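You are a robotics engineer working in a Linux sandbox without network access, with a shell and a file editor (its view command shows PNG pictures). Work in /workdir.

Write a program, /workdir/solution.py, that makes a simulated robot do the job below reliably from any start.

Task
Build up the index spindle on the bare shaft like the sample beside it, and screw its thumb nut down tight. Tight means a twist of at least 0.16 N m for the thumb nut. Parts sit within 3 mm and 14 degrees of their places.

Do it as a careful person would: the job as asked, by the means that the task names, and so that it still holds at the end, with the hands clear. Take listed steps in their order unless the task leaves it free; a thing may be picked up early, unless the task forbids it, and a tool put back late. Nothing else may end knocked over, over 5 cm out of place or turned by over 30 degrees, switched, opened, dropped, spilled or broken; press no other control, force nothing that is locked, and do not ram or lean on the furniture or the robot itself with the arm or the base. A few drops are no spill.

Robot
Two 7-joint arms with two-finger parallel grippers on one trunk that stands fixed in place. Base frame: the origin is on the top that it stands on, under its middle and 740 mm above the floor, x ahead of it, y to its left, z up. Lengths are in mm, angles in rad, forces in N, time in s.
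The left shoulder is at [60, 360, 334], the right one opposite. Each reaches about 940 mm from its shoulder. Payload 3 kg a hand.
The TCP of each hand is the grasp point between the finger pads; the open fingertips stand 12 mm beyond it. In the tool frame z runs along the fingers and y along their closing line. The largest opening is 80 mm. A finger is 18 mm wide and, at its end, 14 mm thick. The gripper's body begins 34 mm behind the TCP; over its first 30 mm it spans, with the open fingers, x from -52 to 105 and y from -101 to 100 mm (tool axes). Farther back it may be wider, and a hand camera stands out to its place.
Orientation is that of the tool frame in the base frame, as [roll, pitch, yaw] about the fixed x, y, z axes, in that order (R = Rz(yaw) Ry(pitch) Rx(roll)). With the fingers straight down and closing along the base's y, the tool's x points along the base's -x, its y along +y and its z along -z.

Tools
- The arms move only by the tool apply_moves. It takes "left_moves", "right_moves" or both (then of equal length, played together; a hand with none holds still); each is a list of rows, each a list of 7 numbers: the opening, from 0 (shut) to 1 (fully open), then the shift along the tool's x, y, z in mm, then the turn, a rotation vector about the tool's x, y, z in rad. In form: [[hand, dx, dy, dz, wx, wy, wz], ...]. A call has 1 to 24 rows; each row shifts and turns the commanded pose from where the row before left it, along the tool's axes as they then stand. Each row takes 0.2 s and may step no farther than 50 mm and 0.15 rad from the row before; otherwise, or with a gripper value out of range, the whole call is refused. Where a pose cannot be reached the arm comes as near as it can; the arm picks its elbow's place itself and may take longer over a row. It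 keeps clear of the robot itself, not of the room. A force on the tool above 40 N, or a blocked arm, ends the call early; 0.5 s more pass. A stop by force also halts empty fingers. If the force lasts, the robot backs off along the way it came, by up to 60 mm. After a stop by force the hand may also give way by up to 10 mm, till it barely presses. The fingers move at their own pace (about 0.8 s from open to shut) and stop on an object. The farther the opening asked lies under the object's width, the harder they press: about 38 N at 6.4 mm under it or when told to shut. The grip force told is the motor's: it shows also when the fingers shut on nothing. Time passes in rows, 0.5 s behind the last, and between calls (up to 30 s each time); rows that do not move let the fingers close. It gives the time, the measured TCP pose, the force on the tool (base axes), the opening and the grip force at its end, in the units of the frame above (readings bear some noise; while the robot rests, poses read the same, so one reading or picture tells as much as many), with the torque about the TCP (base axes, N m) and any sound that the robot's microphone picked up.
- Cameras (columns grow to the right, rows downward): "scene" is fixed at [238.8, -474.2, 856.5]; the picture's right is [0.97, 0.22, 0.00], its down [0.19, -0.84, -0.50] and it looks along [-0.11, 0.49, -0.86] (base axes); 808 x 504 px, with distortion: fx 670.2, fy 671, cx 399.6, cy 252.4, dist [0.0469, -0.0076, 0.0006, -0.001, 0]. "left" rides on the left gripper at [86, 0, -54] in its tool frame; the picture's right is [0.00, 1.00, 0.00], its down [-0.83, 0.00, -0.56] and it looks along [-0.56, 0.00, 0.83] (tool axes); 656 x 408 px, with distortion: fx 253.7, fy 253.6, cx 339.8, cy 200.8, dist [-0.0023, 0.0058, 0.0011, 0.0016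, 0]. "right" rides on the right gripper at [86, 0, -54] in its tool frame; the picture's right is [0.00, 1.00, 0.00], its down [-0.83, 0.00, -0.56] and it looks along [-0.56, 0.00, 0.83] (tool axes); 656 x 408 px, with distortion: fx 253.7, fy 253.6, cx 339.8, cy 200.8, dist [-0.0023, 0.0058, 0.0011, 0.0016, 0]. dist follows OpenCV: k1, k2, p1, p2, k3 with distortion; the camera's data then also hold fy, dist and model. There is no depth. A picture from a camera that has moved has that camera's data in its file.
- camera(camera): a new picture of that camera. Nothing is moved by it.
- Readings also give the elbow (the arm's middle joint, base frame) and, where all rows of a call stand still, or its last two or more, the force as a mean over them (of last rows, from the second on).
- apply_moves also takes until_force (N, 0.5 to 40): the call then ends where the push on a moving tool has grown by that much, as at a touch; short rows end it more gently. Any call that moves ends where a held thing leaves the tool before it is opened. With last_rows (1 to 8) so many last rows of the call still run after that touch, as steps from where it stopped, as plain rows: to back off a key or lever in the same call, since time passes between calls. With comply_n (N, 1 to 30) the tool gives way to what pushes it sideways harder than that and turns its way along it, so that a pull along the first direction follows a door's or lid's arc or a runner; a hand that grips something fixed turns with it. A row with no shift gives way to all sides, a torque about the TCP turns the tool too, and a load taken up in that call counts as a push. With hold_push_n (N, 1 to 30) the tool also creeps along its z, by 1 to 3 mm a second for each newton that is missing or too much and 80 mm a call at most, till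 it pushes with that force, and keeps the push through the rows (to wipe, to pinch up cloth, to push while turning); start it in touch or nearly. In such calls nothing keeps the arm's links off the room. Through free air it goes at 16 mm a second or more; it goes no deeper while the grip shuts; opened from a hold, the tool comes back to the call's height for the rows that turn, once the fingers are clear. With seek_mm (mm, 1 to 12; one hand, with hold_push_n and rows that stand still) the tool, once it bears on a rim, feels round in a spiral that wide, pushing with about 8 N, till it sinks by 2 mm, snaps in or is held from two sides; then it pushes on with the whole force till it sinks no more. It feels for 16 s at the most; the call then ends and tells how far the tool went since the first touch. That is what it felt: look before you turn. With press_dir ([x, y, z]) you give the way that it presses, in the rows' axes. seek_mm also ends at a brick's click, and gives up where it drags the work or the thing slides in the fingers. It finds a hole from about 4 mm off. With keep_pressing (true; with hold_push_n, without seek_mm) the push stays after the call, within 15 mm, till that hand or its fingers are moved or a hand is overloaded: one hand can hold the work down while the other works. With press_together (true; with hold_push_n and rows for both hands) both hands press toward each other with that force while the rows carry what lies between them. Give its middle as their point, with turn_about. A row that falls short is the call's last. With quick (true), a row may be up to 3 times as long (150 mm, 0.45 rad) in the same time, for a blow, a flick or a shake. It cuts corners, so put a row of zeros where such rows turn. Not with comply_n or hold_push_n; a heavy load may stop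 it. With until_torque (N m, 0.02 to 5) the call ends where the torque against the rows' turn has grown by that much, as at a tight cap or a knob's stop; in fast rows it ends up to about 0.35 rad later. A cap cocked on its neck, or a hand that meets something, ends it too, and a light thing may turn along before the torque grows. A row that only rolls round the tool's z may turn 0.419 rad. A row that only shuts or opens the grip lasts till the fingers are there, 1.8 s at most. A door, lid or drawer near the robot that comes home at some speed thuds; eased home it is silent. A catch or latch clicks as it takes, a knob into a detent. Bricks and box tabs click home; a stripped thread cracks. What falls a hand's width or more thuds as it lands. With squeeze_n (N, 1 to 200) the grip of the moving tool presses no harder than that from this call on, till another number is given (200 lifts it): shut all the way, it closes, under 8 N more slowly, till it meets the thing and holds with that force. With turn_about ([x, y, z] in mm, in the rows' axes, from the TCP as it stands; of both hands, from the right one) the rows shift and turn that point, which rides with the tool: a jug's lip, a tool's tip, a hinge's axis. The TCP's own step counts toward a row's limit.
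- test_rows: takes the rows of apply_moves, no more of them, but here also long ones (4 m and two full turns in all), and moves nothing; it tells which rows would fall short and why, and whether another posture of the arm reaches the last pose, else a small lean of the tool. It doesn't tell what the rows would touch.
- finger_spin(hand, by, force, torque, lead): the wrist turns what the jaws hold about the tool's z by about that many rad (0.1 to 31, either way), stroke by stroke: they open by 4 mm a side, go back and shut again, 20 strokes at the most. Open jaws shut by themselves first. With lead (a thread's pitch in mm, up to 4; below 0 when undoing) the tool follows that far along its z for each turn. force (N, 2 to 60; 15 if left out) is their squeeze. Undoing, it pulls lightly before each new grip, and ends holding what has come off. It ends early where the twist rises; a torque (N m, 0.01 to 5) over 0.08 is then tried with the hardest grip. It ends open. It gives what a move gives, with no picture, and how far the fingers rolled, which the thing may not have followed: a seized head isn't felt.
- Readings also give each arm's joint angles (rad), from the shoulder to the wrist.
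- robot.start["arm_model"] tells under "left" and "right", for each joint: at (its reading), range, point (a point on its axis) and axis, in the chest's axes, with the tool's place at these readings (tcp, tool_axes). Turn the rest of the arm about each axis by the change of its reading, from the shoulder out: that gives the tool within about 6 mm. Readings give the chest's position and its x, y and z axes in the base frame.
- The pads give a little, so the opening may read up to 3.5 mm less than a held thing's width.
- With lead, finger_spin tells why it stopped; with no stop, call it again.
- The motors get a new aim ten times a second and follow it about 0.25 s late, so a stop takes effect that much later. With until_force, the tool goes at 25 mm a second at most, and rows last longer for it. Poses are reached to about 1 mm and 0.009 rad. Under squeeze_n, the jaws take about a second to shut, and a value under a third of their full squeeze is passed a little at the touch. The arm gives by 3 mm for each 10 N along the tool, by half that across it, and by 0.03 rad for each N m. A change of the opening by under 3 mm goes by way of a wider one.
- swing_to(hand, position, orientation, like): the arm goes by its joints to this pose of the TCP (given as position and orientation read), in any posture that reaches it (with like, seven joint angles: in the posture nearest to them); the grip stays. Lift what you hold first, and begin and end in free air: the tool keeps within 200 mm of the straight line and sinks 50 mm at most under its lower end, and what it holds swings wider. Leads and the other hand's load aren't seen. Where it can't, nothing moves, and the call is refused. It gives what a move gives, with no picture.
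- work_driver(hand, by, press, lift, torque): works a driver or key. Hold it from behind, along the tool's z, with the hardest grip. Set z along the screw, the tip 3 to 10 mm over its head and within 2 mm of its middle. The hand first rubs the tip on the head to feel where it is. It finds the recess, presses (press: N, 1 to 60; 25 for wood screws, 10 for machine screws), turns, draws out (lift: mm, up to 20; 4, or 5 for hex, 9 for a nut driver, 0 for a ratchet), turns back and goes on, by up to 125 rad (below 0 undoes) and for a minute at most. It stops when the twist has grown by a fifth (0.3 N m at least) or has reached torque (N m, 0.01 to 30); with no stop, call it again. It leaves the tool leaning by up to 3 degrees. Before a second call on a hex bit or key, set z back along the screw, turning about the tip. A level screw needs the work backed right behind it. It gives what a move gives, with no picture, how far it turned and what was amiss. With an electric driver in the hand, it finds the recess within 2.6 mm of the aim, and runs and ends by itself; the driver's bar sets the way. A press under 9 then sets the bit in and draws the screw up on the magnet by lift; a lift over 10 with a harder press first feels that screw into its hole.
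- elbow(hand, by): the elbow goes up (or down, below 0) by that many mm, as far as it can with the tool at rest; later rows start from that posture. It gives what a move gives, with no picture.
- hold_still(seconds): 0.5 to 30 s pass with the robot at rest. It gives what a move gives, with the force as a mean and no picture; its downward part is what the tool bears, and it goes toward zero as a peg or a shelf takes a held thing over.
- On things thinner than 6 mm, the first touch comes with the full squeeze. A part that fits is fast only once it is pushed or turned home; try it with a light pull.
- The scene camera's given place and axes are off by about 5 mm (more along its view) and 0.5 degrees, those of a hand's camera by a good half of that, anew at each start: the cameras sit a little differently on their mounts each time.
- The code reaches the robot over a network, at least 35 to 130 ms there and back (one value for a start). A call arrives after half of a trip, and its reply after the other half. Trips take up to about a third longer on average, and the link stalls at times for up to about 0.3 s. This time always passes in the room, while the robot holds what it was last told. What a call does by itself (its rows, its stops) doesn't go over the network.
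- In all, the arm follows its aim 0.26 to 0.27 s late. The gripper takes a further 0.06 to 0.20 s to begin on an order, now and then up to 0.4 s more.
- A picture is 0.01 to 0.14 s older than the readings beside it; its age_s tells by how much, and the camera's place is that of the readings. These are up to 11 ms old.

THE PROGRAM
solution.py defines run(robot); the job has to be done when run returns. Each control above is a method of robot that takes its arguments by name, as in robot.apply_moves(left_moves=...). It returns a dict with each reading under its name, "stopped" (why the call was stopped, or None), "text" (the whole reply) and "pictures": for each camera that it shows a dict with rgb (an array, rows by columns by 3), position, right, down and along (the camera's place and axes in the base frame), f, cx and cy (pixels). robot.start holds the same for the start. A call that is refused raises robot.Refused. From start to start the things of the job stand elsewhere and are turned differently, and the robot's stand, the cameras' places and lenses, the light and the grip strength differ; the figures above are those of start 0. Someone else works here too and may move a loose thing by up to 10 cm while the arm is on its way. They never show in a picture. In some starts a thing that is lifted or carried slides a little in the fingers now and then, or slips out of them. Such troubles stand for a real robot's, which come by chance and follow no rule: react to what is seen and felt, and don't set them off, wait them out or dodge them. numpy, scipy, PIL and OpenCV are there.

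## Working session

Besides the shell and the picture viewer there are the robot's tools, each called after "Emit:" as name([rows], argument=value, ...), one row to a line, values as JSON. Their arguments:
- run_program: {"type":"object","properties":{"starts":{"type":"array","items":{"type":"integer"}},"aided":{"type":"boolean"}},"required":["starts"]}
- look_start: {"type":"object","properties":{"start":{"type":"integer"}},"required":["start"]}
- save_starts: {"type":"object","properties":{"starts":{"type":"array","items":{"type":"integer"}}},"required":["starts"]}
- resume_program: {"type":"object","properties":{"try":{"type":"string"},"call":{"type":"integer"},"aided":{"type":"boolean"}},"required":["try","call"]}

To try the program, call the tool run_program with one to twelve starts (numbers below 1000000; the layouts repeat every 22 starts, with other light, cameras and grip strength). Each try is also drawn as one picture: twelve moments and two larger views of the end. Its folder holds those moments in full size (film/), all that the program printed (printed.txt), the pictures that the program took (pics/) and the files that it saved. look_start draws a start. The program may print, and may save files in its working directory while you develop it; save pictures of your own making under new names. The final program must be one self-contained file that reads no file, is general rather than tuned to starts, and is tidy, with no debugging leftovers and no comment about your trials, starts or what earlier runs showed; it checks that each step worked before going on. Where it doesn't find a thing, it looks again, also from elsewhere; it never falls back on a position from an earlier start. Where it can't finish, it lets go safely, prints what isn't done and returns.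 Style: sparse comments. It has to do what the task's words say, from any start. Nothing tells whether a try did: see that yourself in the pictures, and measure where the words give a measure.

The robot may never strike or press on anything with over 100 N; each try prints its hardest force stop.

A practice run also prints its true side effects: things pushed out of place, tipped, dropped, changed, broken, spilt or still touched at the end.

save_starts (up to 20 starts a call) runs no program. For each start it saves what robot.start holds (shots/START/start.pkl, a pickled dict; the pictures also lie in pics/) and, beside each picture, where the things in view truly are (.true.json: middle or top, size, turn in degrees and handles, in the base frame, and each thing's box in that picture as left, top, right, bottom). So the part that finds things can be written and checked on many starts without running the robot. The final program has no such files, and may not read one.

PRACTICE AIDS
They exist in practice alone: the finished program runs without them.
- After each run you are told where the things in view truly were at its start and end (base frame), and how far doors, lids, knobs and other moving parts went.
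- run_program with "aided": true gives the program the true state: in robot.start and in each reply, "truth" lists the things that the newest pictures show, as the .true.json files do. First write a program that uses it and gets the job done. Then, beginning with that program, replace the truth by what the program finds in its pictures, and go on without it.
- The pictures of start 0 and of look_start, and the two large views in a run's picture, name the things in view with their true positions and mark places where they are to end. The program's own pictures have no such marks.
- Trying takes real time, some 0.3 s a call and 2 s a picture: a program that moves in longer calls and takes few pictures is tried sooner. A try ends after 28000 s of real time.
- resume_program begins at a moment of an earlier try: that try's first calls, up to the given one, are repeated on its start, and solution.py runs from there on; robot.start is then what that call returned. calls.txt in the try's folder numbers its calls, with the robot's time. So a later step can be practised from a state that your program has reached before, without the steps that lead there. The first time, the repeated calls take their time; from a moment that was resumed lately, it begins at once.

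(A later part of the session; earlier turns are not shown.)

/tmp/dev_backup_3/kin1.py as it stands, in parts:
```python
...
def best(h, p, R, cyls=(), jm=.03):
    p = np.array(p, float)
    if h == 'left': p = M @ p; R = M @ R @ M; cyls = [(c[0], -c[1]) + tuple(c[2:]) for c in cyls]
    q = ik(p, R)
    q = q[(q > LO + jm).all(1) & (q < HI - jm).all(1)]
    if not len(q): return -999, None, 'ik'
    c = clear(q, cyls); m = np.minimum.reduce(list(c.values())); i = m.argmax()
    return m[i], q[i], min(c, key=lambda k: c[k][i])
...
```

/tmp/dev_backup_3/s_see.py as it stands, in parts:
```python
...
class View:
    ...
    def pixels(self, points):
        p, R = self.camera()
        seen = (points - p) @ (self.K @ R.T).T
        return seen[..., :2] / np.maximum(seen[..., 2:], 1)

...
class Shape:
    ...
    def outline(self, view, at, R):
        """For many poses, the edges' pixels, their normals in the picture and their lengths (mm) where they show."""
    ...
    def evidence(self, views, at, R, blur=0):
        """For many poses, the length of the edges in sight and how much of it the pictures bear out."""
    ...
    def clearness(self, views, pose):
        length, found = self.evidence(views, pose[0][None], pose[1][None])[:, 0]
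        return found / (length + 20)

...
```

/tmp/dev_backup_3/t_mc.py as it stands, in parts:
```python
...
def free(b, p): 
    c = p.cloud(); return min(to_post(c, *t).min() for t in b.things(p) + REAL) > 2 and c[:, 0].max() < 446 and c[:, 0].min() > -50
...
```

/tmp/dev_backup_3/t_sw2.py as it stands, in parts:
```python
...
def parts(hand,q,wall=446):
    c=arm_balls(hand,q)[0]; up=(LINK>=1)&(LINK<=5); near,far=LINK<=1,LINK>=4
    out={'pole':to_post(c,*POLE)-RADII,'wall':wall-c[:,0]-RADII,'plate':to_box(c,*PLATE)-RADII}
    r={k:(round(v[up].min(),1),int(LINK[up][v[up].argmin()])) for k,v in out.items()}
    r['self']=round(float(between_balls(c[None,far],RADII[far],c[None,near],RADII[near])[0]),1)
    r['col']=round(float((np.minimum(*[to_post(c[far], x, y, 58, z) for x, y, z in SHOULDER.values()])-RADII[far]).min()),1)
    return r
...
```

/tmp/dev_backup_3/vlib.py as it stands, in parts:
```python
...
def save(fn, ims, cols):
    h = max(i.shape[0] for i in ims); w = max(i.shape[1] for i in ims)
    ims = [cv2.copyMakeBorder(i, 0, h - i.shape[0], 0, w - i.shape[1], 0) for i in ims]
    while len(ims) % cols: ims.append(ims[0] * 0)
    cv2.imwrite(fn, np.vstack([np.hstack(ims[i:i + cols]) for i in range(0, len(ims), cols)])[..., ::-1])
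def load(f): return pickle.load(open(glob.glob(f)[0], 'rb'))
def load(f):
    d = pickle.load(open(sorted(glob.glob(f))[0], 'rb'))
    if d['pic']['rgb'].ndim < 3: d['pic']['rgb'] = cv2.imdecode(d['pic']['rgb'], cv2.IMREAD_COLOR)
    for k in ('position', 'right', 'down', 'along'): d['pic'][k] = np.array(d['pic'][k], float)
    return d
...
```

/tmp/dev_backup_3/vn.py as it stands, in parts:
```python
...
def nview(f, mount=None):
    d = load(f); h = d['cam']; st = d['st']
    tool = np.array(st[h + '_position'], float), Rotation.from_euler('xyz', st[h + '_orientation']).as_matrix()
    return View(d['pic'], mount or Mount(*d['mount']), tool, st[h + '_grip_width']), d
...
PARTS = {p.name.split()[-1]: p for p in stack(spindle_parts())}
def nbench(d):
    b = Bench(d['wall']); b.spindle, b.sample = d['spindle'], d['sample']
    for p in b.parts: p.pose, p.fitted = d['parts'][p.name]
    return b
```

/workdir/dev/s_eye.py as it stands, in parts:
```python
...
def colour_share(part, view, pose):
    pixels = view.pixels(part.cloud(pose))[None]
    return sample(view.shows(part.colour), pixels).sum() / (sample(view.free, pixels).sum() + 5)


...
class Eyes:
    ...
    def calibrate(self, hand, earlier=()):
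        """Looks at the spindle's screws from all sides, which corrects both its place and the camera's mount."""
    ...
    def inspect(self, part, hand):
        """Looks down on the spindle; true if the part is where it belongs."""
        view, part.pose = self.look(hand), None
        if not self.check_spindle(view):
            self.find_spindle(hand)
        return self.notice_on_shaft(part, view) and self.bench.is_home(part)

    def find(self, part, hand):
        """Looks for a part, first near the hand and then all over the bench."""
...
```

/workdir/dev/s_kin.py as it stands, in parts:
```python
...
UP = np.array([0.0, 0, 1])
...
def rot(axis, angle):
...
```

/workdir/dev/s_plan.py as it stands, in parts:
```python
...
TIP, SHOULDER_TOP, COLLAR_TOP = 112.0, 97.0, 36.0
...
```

Emit:
run_program(starts=[69,67,77,78,79,80,81,82,83,84,85,86], aided=true)

```text
start 69: the program ran to its end; ended at 613 s after 295 calls; force stops 0; side effects: none; picture: runs/036_start69/film.png
truly, at the start (base frame, mm): toothed pulley middle [221.0, -138.0, 10.0], turned 60.0 degrees; slotted disc middle [178.0, -212.0, 7.0], turned 89.0 degrees; shaft spacer middle [174.0, 244.0, 7.0], turned 160.0 degrees; sensor flag middle [41.0, 146.0, 7.0], turned 147.0 degrees; thumb nut middle [314.0, 43.0, 7.0], turned 121.0 degrees; spindle base middle [155.0, 100.0, 56.0], turned -90.0 degrees
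truly, at the end (base frame, mm): toothed pulley middle [155.0, 100.0, 46.0], turned -91.0 degrees; slotted disc middle [155.0, 100.0, 63.0], turned -91.0 degrees; shaft spacer middle [155.0, 100.0, 77.0], turned 156.0 degrees; sensor flag middle [19.0, 263.0, 7.0], turned -103.0 degrees; thumb nut middle [314.0, 43.0, 7.0], turned 121.0 degrees; spindle base middle [155.0, 100.0, 56.0], turned -90.0 degrees
46 survey [154.7  99.9] 179.9 [254.9 359.5] 446.0 pdsft missing []
123  RULED OUT pulley approach 1464 None
130  FIND pulley 1 views [164.4 -89.6   0. ] t0 y-31 err [0.4 1.4 0. ] y3 T0
236  SLIPPED at [269.1 -39.5 148. ] 0.1
242  FIND pulley 1 views [267.1 -51.7   0. ] t0 y-46 err [0.1 0.3 0. ] y2 T0
540  SLIPPED at [ 42.4 163.7 146.3] 0.0
548  FIND flag 1 views [ 26.7 259.1  16.6] t164 y-15 err [ 7.7 -3.9  9.6] y178 T180
548  NO PLAN [ 26.7 259.1  16.6] t164 y-15 err [ 7.7 -3.9  9.6] y178 T180
579  FIND flag 1 views [ 27.1 260.5  13.8] t180 y-13 err [ 8.1 -2.5  6.8] y180 T180
579  NO PLAN [ 27.1 260.5  13.8] t180 y-13 err [ 8.1 -2.5  6.8] y180 T180
Stopped: the flag lies where neither hand can take it.
Not done: the flag isn't on the shaft, the thumb nut isn't on the shaft, the thumb nut isn't tight.

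start 67: the program ran to its end; ended at 789 s after 482 calls; force stops 0; side effects: none; picture: runs/036_start67/film.png
truly, at the start (base frame, mm): toothed pulley middle [235.0, 69.0, 10.0], turned 19.0 degrees; slotted disc middle [347.0, -16.0, 7.0], turned 33.0 degrees; shaft spacer middle [187.0, -174.0, 7.0], turned -140.0 degrees; sensor flag middle [159.0, 214.0, 7.0], turned -68.0 degrees; thumb nut middle [130.0, -229.0, 7.0], turned 86.0 degrees; spindle base middle [155.0, 0.0, 56.0], turned -90.0 degrees
truly, at the end (base frame, mm): toothed pulley middle [154.0, 0.0, 46.0], turned -92.0 degrees; slotted disc middle [154.0, 0.0, 63.0], turned -92.0 degrees; shaft spacer middle [154.0, 0.0, 77.0], turned -145.0 degrees; sensor flag middle [162.0, 0.0, 90.0], turned -91.0 degrees; thumb nut middle [155.0, 0.0, 105.0], turned 88.0 degrees; spindle base middle [155.0, 0.0, 56.0], turned -91.0 degrees
48 survey [154.7  -0.1] 179.9 [254.9 259.6] 446.0 pdsft missing []
189  SLIPPED at [347.5 -16.1  65.8] 0.0
201  FIND disc 1 views [347.6 -14.9  -0. ] t0 y-53 err [ 0.6  0.1 -0. ] y-0 T0
223  SLIPPED at [347.  -15.5 142.6] 0.0
232  FIND disc 1 views [349.  -13.2  -0. ] t0 y-60 err [-0.  -0.2 -0. ] y0 T0
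253  SLIPPED at [349.  -14.2 142.9] 0.0
261  FIND disc 1 views [342.2 -21.2  -0. ] t0 y-72 err [ 0.2 -0.2 -0. ] y0 T0
283  SLIPPED at [241.  -10.  142.8] 0.1
290  FIND disc 1 views [287.6 -15.9  -0. ] t0 y-113 err [-0.4  0.1 -0. ] y1 T0
308  SLIPPED at [287.2 -15.6  66.2] 0.2
315  FIND disc 1 views [286.3 -14.6  -0. ] t0 y-107 err [-0.7  0.4 -0. ] y-0 T0
332  SLIPPED at [286.3 -14.6  66.3] 0.0
339  FIND disc 1 views [286.4 -14.8  -0. ] t0 y-106 err [ 0.4  0.2 -0. ] y-0 T0
755  spin left True 16 strokes 0.03
778  twists True [0.19, 0.19, 0.25, 0.23] grip 28.0
783 TIGHT [154.5  -0.6  97.4] t0 y180 err [-0.5 -0.6 -0.6] y-0 T0
The spindle is built and its thumb nut is tight.

start 77: the program ran to its end; ended at 658 s after 388 calls; force stops 0; side effects: none; picture: runs/036_start77/film.png
truly, at the start (base frame, mm): toothed pulley middle [199.0, -199.0, 10.0], turned -154.0 degrees; slotted disc middle [312.0, 61.0, 7.0], turned -99.0 degrees; shaft spacer middle [295.0, -28.0, 7.0], turned -82.0 degrees; sensor flag middle [151.0, 215.0, 7.0], turned 14.0 degrees; thumb nut middle [253.0, -221.0, 7.0], turned -179.0 degrees; spindle base middle [155.0, 0.0, 56.0], turned -90.0 degrees
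truly, at the end (base frame, mm): toothed pulley middle [155.0, 0.0, 46.0], turned -91.0 degrees; slotted disc middle [155.0, 0.0, 63.0], turned -91.0 degrees; shaft spacer middle [155.0, 0.0, 77.0], turned -1.0 degrees; sensor flag middle [163.0, 1.0, 90.0], turned -88.0 degrees; thumb nut middle [155.0, 0.0, 105.0], turned -167.0 degrees; spindle base middle [155.0, 0.0, 56.0], turned -90.0 degrees
47 survey [154.9  -0.1] 180.0 [255.  259.8] 446.0 pdsft missing []
139  SLIPPED at [ 198.5 -199.6   68.8] 0.0
146  FIND pulley 1 views [ 205.2 -198.7    0. ] t0 y109 err [ 0.2 -0.7  0. ] y0 T0
242  SLIPPED at [311.5  60.  142.7] 0.0
250  FIND disc 1 views [312.5  55.7  -0. ] t0 y158 err [-0.5 -0.3 -0. ] y-0 T0
626  spin left True 16 strokes 0.11
648  twists True [0.14, 0.19, 0.2, 0.19, 0.23, 0.27] grip 28.3
652 TIGHT [154.7  -0.1  97.2] t0 y-180 err [-0.3 -0.1 -0.8] y0 T0
The spindle is built and its thumb nut is tight.

start 78: the program ran to its end; ended at 601 s after 364 calls; force stops 0; side effects: none; picture: runs/036_start78/film.png
truly, at the start (base frame, mm): toothed pulley middle [257.0, -207.0, 10.0], turned 112.0 degrees; slotted disc middle [85.0, -165.0, 7.0], turned 96.0 degrees; shaft spacer middle [285.0, 70.0, 7.0], turned -6.0 degrees; sensor flag middle [109.0, 126.0, 7.0], turned -162.0 degrees; thumb nut middle [250.0, 18.0, 7.0], turned -42.0 degrees; spindle base middle [155.0, 0.0, 56.0], turned -90.0 degrees
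truly, at the end (base frame, mm): toothed pulley middle [155.0, 0.0, 46.0], turned -90.0 degrees; slotted disc middle [155.0, 0.0, 63.0], turned -94.0 degrees; shaft spacer middle [155.0, 0.0, 77.0], turned -86.0 degrees; sensor flag middle [163.0, 0.0, 90.0], turned -91.0 degrees; thumb nut middle [155.0, 0.0, 105.0], turned -36.0 degrees; spindle base middle [155.0, 0.0, 56.0], turned -91.0 degrees
48 survey [154.8   0.1] 180.0 [254.9 260.2] 448.0 pdsft missing []
174  moved disc [  84.5 -164.8    0. ] [  20.2 -101.1    0. ] t0 y11 err [-0.8 -1.1  0. ] y0 T0
268  thread disc True tries 2
561  spin right True 16 strokes 0.01
591  twists True [0.1, 0.08, 0.15, 0.12, 0.09, 0.07, 0.02, 0.02, 0.04, 0.17, 0.19, 0.2, 0.22, 0.24, 0.24] grip 22.1
596 TIGHT [155.    0.2  97.3] t0 y-180 err [ 0.   0.2 -0.7] y-0 T0
The spindle is built and its thumb nut is tight.

start 79: the program ran to its end; ended at 684 s after 383 calls; force stops 0; side effects: none; picture: runs/036_start79/film.png
truly, at the start (base frame, mm): toothed pulley middle [58.0, -102.0, 10.0], turned -99.0 degrees; slotted disc middle [201.0, -258.0, 7.0], turned 110.0 degrees; shaft spacer middle [177.0, -93.0, 7.0], turned -52.0 degrees; sensor flag middle [180.0, 139.0, 7.0], turned 11.0 degrees; thumb nut middle [275.0, 60.0, 7.0], turned 14.0 degrees; spindle base middle [155.0, 0.0, 56.0], turned -90.0 degrees
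truly, at the end (base frame, mm): toothed pulley middle [156.0, 0.0, 46.0], turned -91.0 degrees; slotted disc middle [156.0, 0.0, 63.0], turned -90.0 degrees; shaft spacer middle [156.0, 1.0, 77.0], turned -53.0 degrees; sensor flag middle [164.0, 1.0, 90.0], turned -90.0 degrees; thumb nut middle [156.0, 0.0, 105.0], turned 25.0 degrees; spindle base middle [156.0, 0.0, 56.0], turned -91.0 degrees
53 survey [154.9  -0. ] 180.0 [255.  259.9] 446.0 pdsft missing []
273  slid [0.1 0.  4.1] [156.7   1.3 122.2] t0 y175 err [-0.3  0.3 -0.8] y-1 T0
641  spin right True 16 strokes 0.0
674  twists True [0.0, -0.03, 0.05, 0.1, 0.1, 0.09, 0.12, 0.14, 0.09, 0.14, 0.12, 0.18, 0.22, 0.25] grip 40.7
679 TIGHT [155.6   0.6  97.3] t0 y180 err [-0.4  0.6 -0.7] y-0 T0
The spindle is built and its thumb nut is tight.

start 80: the program ran to its end; ended at 1019 s after 526 calls; force stops 0; side effects: none; picture: runs/036_start80/film.png
truly, at the start (base frame, mm): toothed pulley middle [36.0, 140.0, 10.0], turned 62.0 degrees; slotted disc middle [283.0, -147.0, 7.0], turned 66.0 degrees; shaft spacer middle [55.0, 204.0, 7.0], turned 51.0 degrees; sensor flag middle [228.0, 176.0, 7.0], turned -144.0 degrees; thumb nut middle [193.0, -103.0, 7.0], turned -13.0 degrees; spindle base middle [155.0, 50.0, 56.0], turned -90.0 degrees
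truly, at the end (base frame, mm): toothed pulley middle [155.0, 50.0, 46.0], turned -91.0 degrees; slotted disc middle [155.0, 50.0, 63.0], turned -89.0 degrees; shaft spacer middle [155.0, 50.0, 77.0], turned 121.0 degrees; sensor flag middle [163.0, 50.0, 90.0], turned -90.0 degrees; thumb nut middle [245.0, -601.0, 14.0], turned -82.0 degrees; spindle base middle [155.0, 50.0, 56.0], turned -90.0 degrees
49 survey [154.9  50. ] 180.0 [255.1 310.2] 446.0 pdsft missing []
146  SLIPPED at [259.9  20.4 148. ] 0.0
152  FIND pulley 1 views [294.4  23.2   0. ] t0 y-89 err [-0.6  0.2  0. ] y-2 T0
338  RULED OUT spacer take 1481 None
373  SLIPPED at [ 54.1 200.4 143.4] 0.3
385  FIND spacer 1 views [ 54.9 203.   11. ] t87 y147 err [ 3.9  6.  -0. ] y-0 T90
408  RULED OUT spacer approach 1474 None
431  moved spacer [ 54.7 203.2  11. ] [ 47.6 191.8  11.1] t87 y-29 err [-3.4 -5.2  0.1] y0 T90
461  set down spacer [313.1  -4.7  11.1] t90 y128 err [5.1 4.3 0.1] y0 T90
532  set down spacer [304.1  -8.7   0. ] t0 y29 err [0.1 0.3 0. ] y0 T0
639  SLIPPED at [222.5 182.2  66.5] 0.0
647  FIND flag 1 views [223.4 188.1  -0. ] t0 y125 err [-0.1 -0.4 -0. ] y0 T0
676  slid [-0.1  0.   4.3] [155.8  50.6 121.2] t0 y-180 err [-0.2 -0.4 -0.8] y0 T1
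728  SLIPPED at [173.1  -2.3 143. ] 0.1
734  FIND thumb nut 1 views [196.6 -79.8   0. ] t0 y115 err [ 0.6 -0.8  0. ] y-0 T0
761  SLIPPED at [209.1 -80.  143.6] 0.0
767  FIND thumb nut 1 views [209.4 -73.   13.9] t90 y179 err [ 1.4 -7.  -0.1] y-0 T90
817  SLIPPED at [208.9 -40.2  89.5] 0.2
1014  FIND thumb nut 18 views None true [ 245. -601.   14.] t90
Stopped: the thumb nut wasn't found.
Not done: the thumb nut isn't on the shaft, the thumb nut isn't tight.

start 81: the program ran to its end; ended at 213 s after 110 calls; force stops 0; side effects: none; picture: runs/036_start81/film.png
truly, at the start (base frame, mm): toothed pulley middle [248.0, -106.0, 10.0], turned 121.0 degrees; slotted disc middle [202.0, -258.0, 7.0], turned 169.0 degrees; shaft spacer middle [-2.0, 205.0, 7.0], turned -86.0 degrees; sensor flag middle [159.0, 198.0, 7.0], turned 129.0 degrees; thumb nut middle [283.0, 14.0, 7.0], turned -164.0 degrees; spindle base middle [155.0, 100.0, 56.0], turned -90.0 degrees
truly, at the end (base frame, mm): slotted disc middle [130.0, -286.0, 7.0], turned 164.0 degrees; thumb nut middle [283.0, 14.0, 7.0], turned -164.0 degrees; spindle base middle [155.0, 100.0, 56.0], turned -90.0 degrees
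45 survey [154.8 100. ] 180.0 [254.8 359.7] 446.0 pdsft missing []
180  RULED OUT disc approach 1464 None
188  FIND disc 1 views [ 130.  -285.6   -0. ] t0 y73 err [-0.   0.4 -0. ] y-1 T0
188  NO PLAN [ 130.  -285.6   -0. ] t0 y73 err [-0.   0.4 -0. ] y-1 T0
199  FIND disc 1 views [ 129.7 -285.2   -0. ] t0 y74 err [-0.3  0.8 -0. ] y-0 T0
199  NO PLAN [ 129.7 -285.2   -0. ] t0 y74 err [-0.3  0.8 -0. ] y-0 T0
Stopped: the disc lies where neither hand can take it.
Not done: the disc isn't on the shaft, the spacer isn't on the shaft, the flag isn't on the shaft, the thumb nut isn't on the shaft, the thumb nut isn't tight.

start 82: the program ran to its end; ended at 820 s after 439 calls; force stops 0; side effects: spindle nut on the floor; picture: runs/036_start82/film.png
truly, at the start (base frame, mm): toothed pulley middle [180.0, -204.0, 10.0], turned 160.0 degrees; slotted disc middle [342.0, -143.0, 7.0], turned -21.0 degrees; shaft spacer middle [231.0, 89.0, 7.0], turned -28.0 degrees; sensor flag middle [211.0, 170.0, 7.0], turned -46.0 degrees; thumb nut middle [96.0, -143.0, 7.0], turned -30.0 degrees; spindle base middle [155.0, 0.0, 56.0], turned -90.0 degrees
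truly, at the end (base frame, mm): toothed pulley middle [155.0, 0.0, 46.0], turned -90.0 degrees; slotted disc middle [155.0, 0.0, 63.0], turned -90.0 degrees; shaft spacer middle [155.0, 0.0, 77.0], turned -29.0 degrees; sensor flag middle [162.0, 0.0, 90.0], turned -89.0 degrees; spindle base middle [155.0, 0.0, 56.0], turned -90.0 degrees
51 survey [154.8  -0.1] 180.0 [254.8 260. ] 448.0 pdsft missing []
127  moved pulley [ 180.1 -204.4   -0. ] [  80.5 -204.1   -0. ] t0 y74 err [-0.5 -0.1 -0. ] y-6 T0
140  RULED OUT pulley take 1481 None
181  SLIPPED at [282.4   1.1 146.1] 0.0
188  FIND pulley 1 views [256.4  23.5   0. ] t0 y105 err [-0.6 -0.5  0. ] y0 T0
314  SLIPPED at [ 319.7 -127.5  142.9] 0.0
322  FIND disc 1 views [ 342.7 -141.6   -0. ] t0 y-115 err [-0.3 -0.6 -0. ] y-0 T0
342  SLIPPED at [ 342.3 -141.    66. ] 0.0
349  FIND disc 1 views [ 344.  -139.3   -0. ] t0 y-108 err [-0.  -0.3 -0. ] y1 T0
551  SLIPPED at [ 109.  -144.   142.7] 0.0
557  FIND thumb nut 1 views [107.3 -67.6  -0. ] t0 y85 err [-0.7  0.4 -7. ] y0 T180
569  moved thumb nut [107.3 -67.6  -0. ] [107.9 -67.4  14. ] t180 y-88 err [-0.1  0.6  7. ] y-0 T180
610  SLIPPED at [262.9 -68.1 165.2] 0.0
814  FIND thumb nut 18 views None true [-1470.   370.  -726.] t90
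Stopped: the thumb nut wasn't found.
Not done: the thumb nut isn't on the shaft, the thumb nut isn't tight.

start 83: the program ran to its end; ended at 663 s after 380 calls; force stops 0; side effects: none; picture: runs/036_start83/film.png
truly, at the start (base frame, mm): toothed pulley middle [57.0, -124.0, 10.0], turned 163.0 degrees; slotted disc middle [251.0, -34.0, 7.0], turned 67.0 degrees; shaft spacer middle [87.0, 197.0, 7.0], turned -98.0 degrees; sensor flag middle [175.0, 208.0, 7.0], turned 35.0 degrees; thumb nut middle [228.0, -213.0, 7.0], turned -40.0 degrees; spindle base middle [155.0, 100.0, 56.0], turned -90.0 degrees
truly, at the end (base frame, mm): toothed pulley middle [155.0, 100.0, 46.0], turned -90.0 degrees; slotted disc middle [155.0, 100.0, 63.0], turned -92.0 degrees; shaft spacer middle [155.0, 100.0, 77.0], turned -98.0 degrees; sensor flag middle [162.0, 100.0, 90.0], turned -88.0 degrees; thumb nut middle [155.0, 100.0, 105.0], turned -111.0 degrees; spindle base middle [155.0, 100.0, 56.0], turned -90.0 degrees
47 survey [154.8  99.9] 179.9 [255.  359.7] 446.0 pdsft missing []
251  moved disc [251.5 -35.3   0. ] [328.6  -5.7   0. ] t0 y-20 err [-0.4 -0.7  0. ] y0 T0
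632  spin right True 16 strokes 0.01
652  twists True [0.1, 0.11, 0.17, 0.18, 0.22, 0.24, 0.27] grip 44.8
658 TIGHT [154.2  99.7  97.1] t0 y-180 err [-0.8 -0.3 -0.9] y0 T0
The spindle is built and its thumb nut is tight.

start 84: the program ran to its end; ended at 880 s after 462 calls; force stops 0; side effects: none; picture: runs/036_start84/film.png
truly, at the start (base frame, mm): toothed pulley middle [230.0, -305.0, 10.0], turned -72.0 degrees; slotted disc middle [282.0, -215.0, 7.0], turned 95.0 degrees; shaft spacer middle [116.0, 142.0, 7.0], turned 8.0 degrees; sensor flag middle [31.0, 191.0, 7.0], turned 138.0 degrees; spindle base middle [155.0, 0.0, 56.0], turned -90.0 degrees
truly, at the end (base frame, mm): toothed pulley middle [155.0, 0.0, 46.0], turned -91.0 degrees; slotted disc middle [155.0, 0.0, 63.0], turned -91.0 degrees; shaft spacer middle [155.0, 0.0, 77.0], turned -73.0 degrees; sensor flag middle [163.0, 0.0, 90.0], turned -90.0 degrees; thumb nut middle [155.0, 0.0, 105.0], turned 50.0 degrees; spindle base middle [155.0, 0.0, 56.0], turned -90.0 degrees
50 survey [154.9   0. ] 180.0 [254.7 260. ] 448.0 pdsft missing []
138  SLIPPED at [ 237.4 -293.    96. ] 0.3
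149  FIND pulley 1 views [ 269.3 -254.6    0. ] t0 y-174 err [-0.7 -0.6 -1. ] y-2 T3
159  moved pulley [ 269.3 -254.6    0. ] [ 265.3 -325.7    0. ] t0 y-169 err [-0.7  0.3  0. ] y1 T0
354  RULED OUT flag take 1481 None
385  RULED OUT flag approach 1458 None
428  SLIPPED at [ 51.1 176.7  64.6] 0.0
437  FIND flag 1 views [ 37.9 148.7  -0. ] t0 y36 err [-0.5 -0.  -0. ] y0 T0
488  SLIPPED at [ 47.  129.6  90.9] 0.0
502  FIND flag 1 views [ 51.4 151.6  -0. ] t0 y97 err [-0.6 -0.3 -0. ] y0 T0
837  spin left True 16 strokes -0.02
870  twists True [-0.01, 0.0, 0.02, -0.02, 0.04, 0.02, 0.05, 0.1, 0.07, 0.14, 0.15, 0.17, 0.19, 0.21, 0.19, 0.25, 0.25] grip 30.6
875 TIGHT [155.2   0.1  96.9] t0 y-179 err [ 0.2  0.1 -1.1] y-0 T0
The spindle is built and its thumb nut is tight.

start 85: the program ran to its end; ended at 722 s after 405 calls; force stops 0; side effects: none; picture: runs/036_start85/film.png
truly, at the start (base frame, mm): toothed pulley middle [22.0, 126.0, 10.0], turned 70.0 degrees; slotted disc middle [112.0, -46.0, 7.0], turned -48.0 degrees; shaft spacer middle [258.0, 17.0, 7.0], turned -73.0 degrees; sensor flag middle [200.0, -49.0, 7.0], turned 175.0 degrees; thumb nut middle [69.0, -213.0, 7.0], turned 54.0 degrees; spindle base middle [155.0, 100.0, 56.0], turned -90.0 degrees
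truly, at the end (base frame, mm): toothed pulley middle [153.0, 99.0, 46.0], turned -92.0 degrees; slotted disc middle [154.0, 99.0, 63.0], turned -91.0 degrees; shaft spacer middle [154.0, 99.0, 77.0], turned -75.0 degrees; sensor flag middle [161.0, 99.0, 90.0], turned -91.0 degrees; thumb nut middle [153.0, 99.0, 105.0], turned -179.0 degrees; spindle base middle [153.0, 99.0, 56.0], turned -91.0 degrees
47 survey [154.7 100. ] 180.0 [254.5 359.7] 446.0 pdsft missing []
86  moved pulley [ 21.6 125.8   0. ] [84.3 61.8  0. ] t0 y-9 err [-0.7 -0.2  0. ] y1 T0
526  start nut True tries 1 seeks 1
685  spin right True 16 strokes 0.0
712  twists True [0.19, 0.21, 0.25, 0.21, 0.2, 0.2, 0.13, 0.07, 0.07, 0.17, 0.29] grip 32.2
717 TIGHT [153.2  98.8  97. ] t0 y178 err [ 0.2 -0.2 -1. ] y0 T0
The spindle is built and its thumb nut is tight.

start 86: the program ran to its end; ended at 744 s after 310 calls; force stops 0; side effects: none; picture: runs/036_start86/film.png
truly, at the start (base frame, mm): toothed pulley middle [120.0, -210.0, 10.0], turned -8.0 degrees; slotted disc middle [179.0, -86.0, 7.0], turned -10.0 degrees; shaft spacer middle [68.0, 67.0, 7.0], turned -48.0 degrees; sensor flag middle [235.0, -2.0, 7.0], turned 128.0 degrees; thumb nut middle [158.0, 218.0, 7.0], turned 11.0 degrees; spindle base middle [155.0, 100.0, 56.0], turned -90.0 degrees
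truly, at the end (base frame, mm): toothed pulley middle [140.0, -223.0, 19.0], turned -82.0 degrees; shaft spacer middle [68.0, 67.0, 7.0], turned -48.0 degrees; sensor flag middle [235.0, -2.0, 7.0], turned 128.0 degrees; spindle base middle [155.0, 100.0, 56.0], turned -90.0 degrees
48 survey [154.9  99.9] 180.0 [254.8 359.5] 446.0 pdsft missing []
132  SLIPPED at [ 121.2 -210.3   68.4] 0.0
142  FIND pulley 1 views [ 122.7 -211.1    0. ] t0 y-96 err [-0.3 -0.1  0. ] y-1 T0
165  SLIPPED at [ 123.5 -211.    68. ] 9.6
176  FIND pulley 1 views [ 132.3 -224.8   18.9] t81 y-88 err [-7.7 -1.8 -0.1] y84 T90
198  moved pulley [ 132.3 -224.8   18.9] [-29.9 -59.9   3.5] t10 y-74 err [-169.9  163.1  -15.5] y98 T90
247  RULED OUT pulley approach 1464 None
304  TRAVEL FAILED right [-1.51, 0.1, -0.06, 1.75, 0.0, 1.6, -0.0] [1.25, -0.73, 1.09, 2.88, 0.31, 0.95, -1.23]
304  TRAVEL FAILED right [-1.51, 0.1, -0.06, 1.75, 0.0, 1.6, -0.0] [-0.09, 0.6, 2.25, 2.82, -0.83, 1.25, -0.33]
346  FIND pulley 1 views [154.8  99.9  32.3] t0 y-146 err [ 14.8 322.9  13.3] y26 T90
398  SLIPPED at [320.   41.4  44.5] 0.1
405  FIND disc 1 views [327.6  38.2  -0. ] t0 y-83 err [-0.4  0.2 -0. ] y0 T0
736  FIND disc 18 views None true [155. 100.  36.] t0
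Stopped: the disc wasn't found.
Not done: the disc isn't on the shaft, the spacer isn't on the shaft, the flag isn't on the shaft, the thumb nut isn't on the shaft, the thumb nut isn't tight.
```

View /workdir/runs/036_start80/film.png

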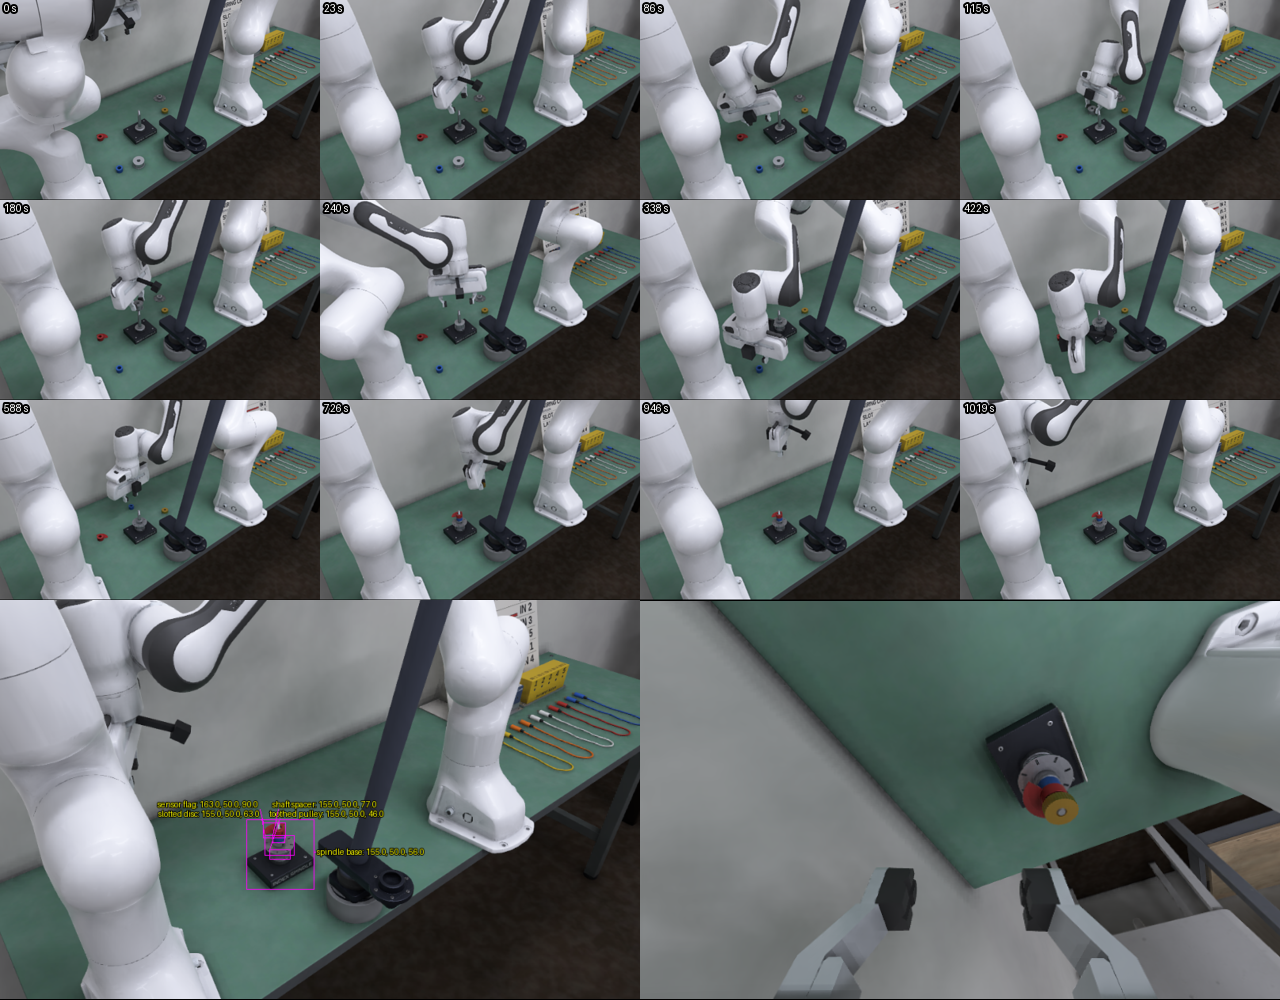

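```bash
cd /workdir/runs && awk '$1>170 && $1<350' 036_start86/trace.txt | cut -c1-150 | head -50
```

```text
175.9 look 17 find left [ 135.  -205.5  191.1]
175.9    rec pulley 0.81 [ 132.3 -224.8   18.9] t81 y-88 err [-7.7 -1.8 -0.1] y84 T90
175.9    rec pulley 0.00 [ -42.3 -284.    19. ] t81 y-31 err [-182.3  -61.    -0. ] y141 T90
175.9   notice pulley True [ 132.3 -224.8   18.9] t81 y-88 err [-7.7 -1.8 -0.1] y84 T90
175.9 plan pulley [ 132.3 -224.8   18.9] t81 y-88 err [-7.7 -1.8 -0.1] y84 T90 left m14 p-0.59 stage 9s
197.8 look 18 approach left [ 181.2 -217.6   65.7]
197.8    rec pulley 0.78 [-29.9 -59.9   3.5] t10 y-74 err [-169.9  163.1  -15.5] y98 T90
197.8    rec pulley 0.41 [ -31.7 -101.5    3.5] t11 y177 err [-171.7  121.5  -15.5] y-11 T90
197.8   notice pulley True [-29.9 -59.9   3.5] t10 y-74 err [-169.9  163.1  -15.5] y98 T90
197.8 plan pulley [-29.9 -59.9   3.5] t10 y-74 err [-169.9  163.1  -15.5] y98 T90 left m2 p0.86 aside 59s
247.4 look 19 approach left [-48.  -97.5  52.2]
247.4    rec pulley 0.00 [-98.5  89.1  12.5] t41 y111 err [-238.5  312.1   -6.5] y-77 T90
247.4   notice pulley False [-29.9 -59.9   3.5] t10 y-74 err [-169.9  163.1  -15.5] y98 T90
345.8 look 20 find left [191.2  79.5 137.1]
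345.8    rec pulley 0.00 [127.3 347.5  13.1] t43 y58 err [-12.7 570.5  -5.9] y-130 T90
345.8   notice pulley False None true [ 140. -223.   19.] t90
345.8   on shaft pulley True [154.8  99.9  32.3] t0 y-146 err [ 14.8 322.9  13.3] y26 T90 0.36
345.8 FITTED pulley [154.8  99.9  32.3] t0 y-146 err [ 14.8 322.9  13.3] y26 T90
345.8 plan disc [180.7 -87.5  -0. ] t0 y169 err [ 1.7 -1.5 -0. ] y-91 T0 left m17 p0.25 direct 14s
```

```bash
cd /workdir/dev && cat > v19.py <<'EOF'
from vn import *
from PIL import Image
ims=[]
for n,m in ((17,18),(18,19),(19,19),(20,21)):
    f=glob.glob('../runs/036_start86/p%03d_*'%n)[0]; v,d=nview(f); p=PARTS['pulley']; pose=load(glob.glob('../runs/036_start86/p%03d_*'%m)[0])['parts']['pulley'][0]
    im=np.clip(v.rgb*(.6+.4*v.free[...,None])*1.1,0,255).astype(np.uint8).copy()
    for po in (pose,d['parts']['pulley'][0]):
      if po is not None:
        px,_,vis=(x[0] for x in p.shape.outline(v,po[0][None],po[1][None]))
        for q in px[vis>0]: cv2.circle(im,tuple(np.round(q).astype(int).tolist()),0,(255,0,255),-1)
    cv2.putText(im,str(n),(5,20),0,.7,(255,255,0),2); ims.append(im)
Image.fromarray(np.vstack([np.hstack(ims[i:i+2]) for i in range(0,4,2)])).save('/tmp/v19.png')
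EOF
OMP_NUM_THREADS=1 python v19.py
```

```text
(no output)
```

View /tmp/v19.png

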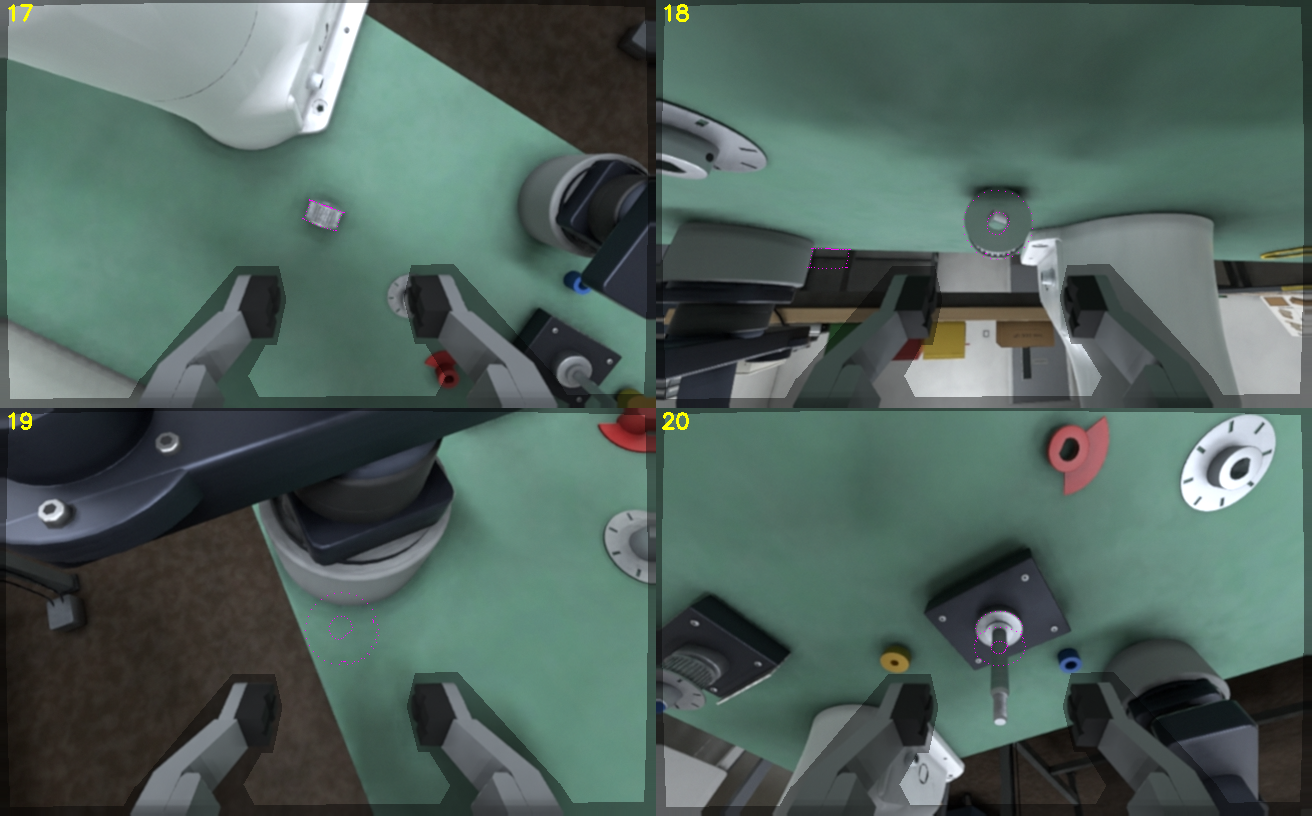

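```bash
cd /workdir/dev && cat > t_os.py <<'EOF'
from vn import *
import re
k=int(sys.argv[1]); fs=sorted(glob.glob('../runs/03[0356]*/p*inspect.pkl')+glob.glob('../runs/03[0356]*/p*find.pkl')+glob.glob('../runs/03[56]*/p*calibrate.pkl')); rng=np.random.default_rng(0); rng.shuffle(fs); out=[]; t0=time.time()
SEAT={'pulley':36,'disc':56,'spacer':70,'flag':84,'nut':98}
for f in fs[k::2]:
    if time.time()-t0>500: break
    if 'start86' in f and int(f.split('/p')[-1][:3])>20: continue
    v,d=nview(f); b=nbench(d)
    if b.spindle is None or b.sample is None: continue
    c=v.pixels(np.array([*b.spindle[:2],60.]))
    if not (0<c[0]<656 and 0<c[1]<408): continue
    on={n:(n in d['T'] and np.hypot(*(np.array(d['T'][n]['centre'][:2])-b.spindle[:2]))<12 and d['T'][n]['centre'][2]>40) for n in SEAT}
    n=sum(on.values()); names=list(SEAT)
    for i in ([n-1] if n and 'inspect' in f else [])+([n] if n<5 else []):
        part=b.parts[i]; (x,y,flat),turns=b.spindle,np.arange(0,2*np.pi,0.2) if part.shape.keyed else [0.0]
        z,turn=np.array(list(product(np.arange(part.seat-3,TIP+1),turns))).T; at,R=(x,y,0)+np.outer(z,UP),rot(2,flat+turn); r=[]
        for spread in (np.diag([0,0,2,0,0,0.1])[[2,5]],np.diag([1,1,1,0.1,0.1,0.1])):
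            pose=part.shape.best([v],at,R,spread,1,4); r+=[part.shape.clearness([v],pose),colour_share(part,v,pose),pose[0][2]-part.seat,np.linalg.norm(pose[0][:2]-(x,y)),part.shape.evidence([v],pose[0][None],pose[1][None])[1,0]]
        out.append((f,names[i],i<n,d['T'].get(names[i],{}).get('centre',[0,0,0])[2],r))
pickle.dump(out,open('/tmp/os%d.pkl'%k,'wb')); print(len(out),len(fs))
EOF
(OMP_NUM_THREADS=1 python t_os.py 0 &  OMP_NUM_THREADS=1 python t_os.py 1; wait); cat > t_os2.py <<'EOF'
import pickle, numpy as np
np.set_printoptions(suppress=True, precision=2, linewidth=200)
o=pickle.load(open('/tmp/os0.pkl','rb'))+pickle.load(open('/tmp/os1.pkl','rb'))
for name in ('pulley','disc','spacer','flag','nut'):
    P=np.array([r for f,n,on,z,r in o if n==name and on]); N=[(f,r) for f,n,on,z,r in o if n==name and not on]; A=np.array([r for f,r in N])
    print(name,len(P),'pos clear',np.percentile(P[:,0],[0,5,50]),'colour',np.percentile(P[:,1],[0,50]),'dz',np.percentile(P[:,2],[0,50,100]),'found',np.percentile(P[:,4],[0,50]))
    for k in (0,5):
        ok=(A[:,k+1]>.25)&(A[:,k+2]>-4)&(A[:,k+3]<5); top=np.argsort(-A[:,k]*ok)[:4]
        print('   neg',len(A),[(N[t][0][8:28],A[t,k:k+5]) for t in top if ok[t]])
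EOF
python t_os2.py | sed 's/array//g'
```

```text
367 607
371 607
pulley 45 pos clear [0.63 0.67 0.81] colour [0.72 0.87] dz [-1.6  -0.66  0.61] found [149.78 191.62]
   neg 183 [('036_start80/p014_pul', ([ 1.04,  0.58, -2.54,  0.  , 77.38])), ('030_start48/p012_pul', ([  0.54,   0.64,  -2.49,   0.  , 133.52])), ('035_start67/p019_pul', ([  0.49,   0.69,  -2.54,   0.  , 122.58])), ('035_start67/p016_pul', ([  0.49,   0.72,  -3.  ,   0.  , 121.09]))]
   neg 183 [('036_start80/p014_pul', ([  1.09,   0.76,  -3.41,   2.21, 107.22])), ('036_start77/p011_pul', ([  0.55,   0.81,  -2.63,   3.59, 134.94])), ('036_start82/p017_pul', ([  0.54,   0.56,  -2.1 ,   0.8 , 138.93])), ('030_start48/p012_pul', ([  0.54,   0.62,  -2.23,   0.51, 132.51]))]
disc 43 pos clear [0.76 0.8  0.92] colour [0.81 0.9 ] dz [-1.49 -0.28  1.03] found [337.61 414.77]
   neg 85 [('036_start84/p020_pul', ([  0.24,   0.52,  -2.32,   0.  , 107.21])), ('030_start65/p013_pul', ([ 0.21,  0.63, -2.46,  0.  , 96.58])), ('033_start49/p020_pul', ([ 0.21,  0.6 , -1.43,  0.  , 92.84])), ('033_start63/p015_pul', ([ 0.2 ,  0.53, -1.45,  0.  , 91.73]))]
   neg 85 [('036_start67/p014_dis', ([  0.31,   0.64,  -0.  ,   4.5 , 136.61])), ('035_start76/p015_dis', ([  0.26,   0.52,   7.88,   2.31, 118.08])), ('035_start76/p017_dis', ([  0.25,   0.44,  48.23,   1.65, 101.85])), ('033_start57/p019_dis', ([ 0.25,  0.55, 16.1 ,  4.05, 98.42]))]
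spacer 42 pos clear [0.2  0.34 0.45] colour [0.38 0.48] dz [-1.44 -0.45  0.36] found [33.44 73.4 ]
   neg 51 []
   neg 51 []
flag 41 pos clear [0.53 0.59 0.67] colour [0.57 0.69] dz [-5.07 -1.08  0.19] found [143.99 179.52]
   neg 47 []
   neg 47 []
nut 111 pos clear [0.32 0.68 0.82] colour [0.72 0.8 ] dz [-4.35 -0.4   7.47] found [ 54.26 139.02]
   neg 90 []
   neg 90 []
```

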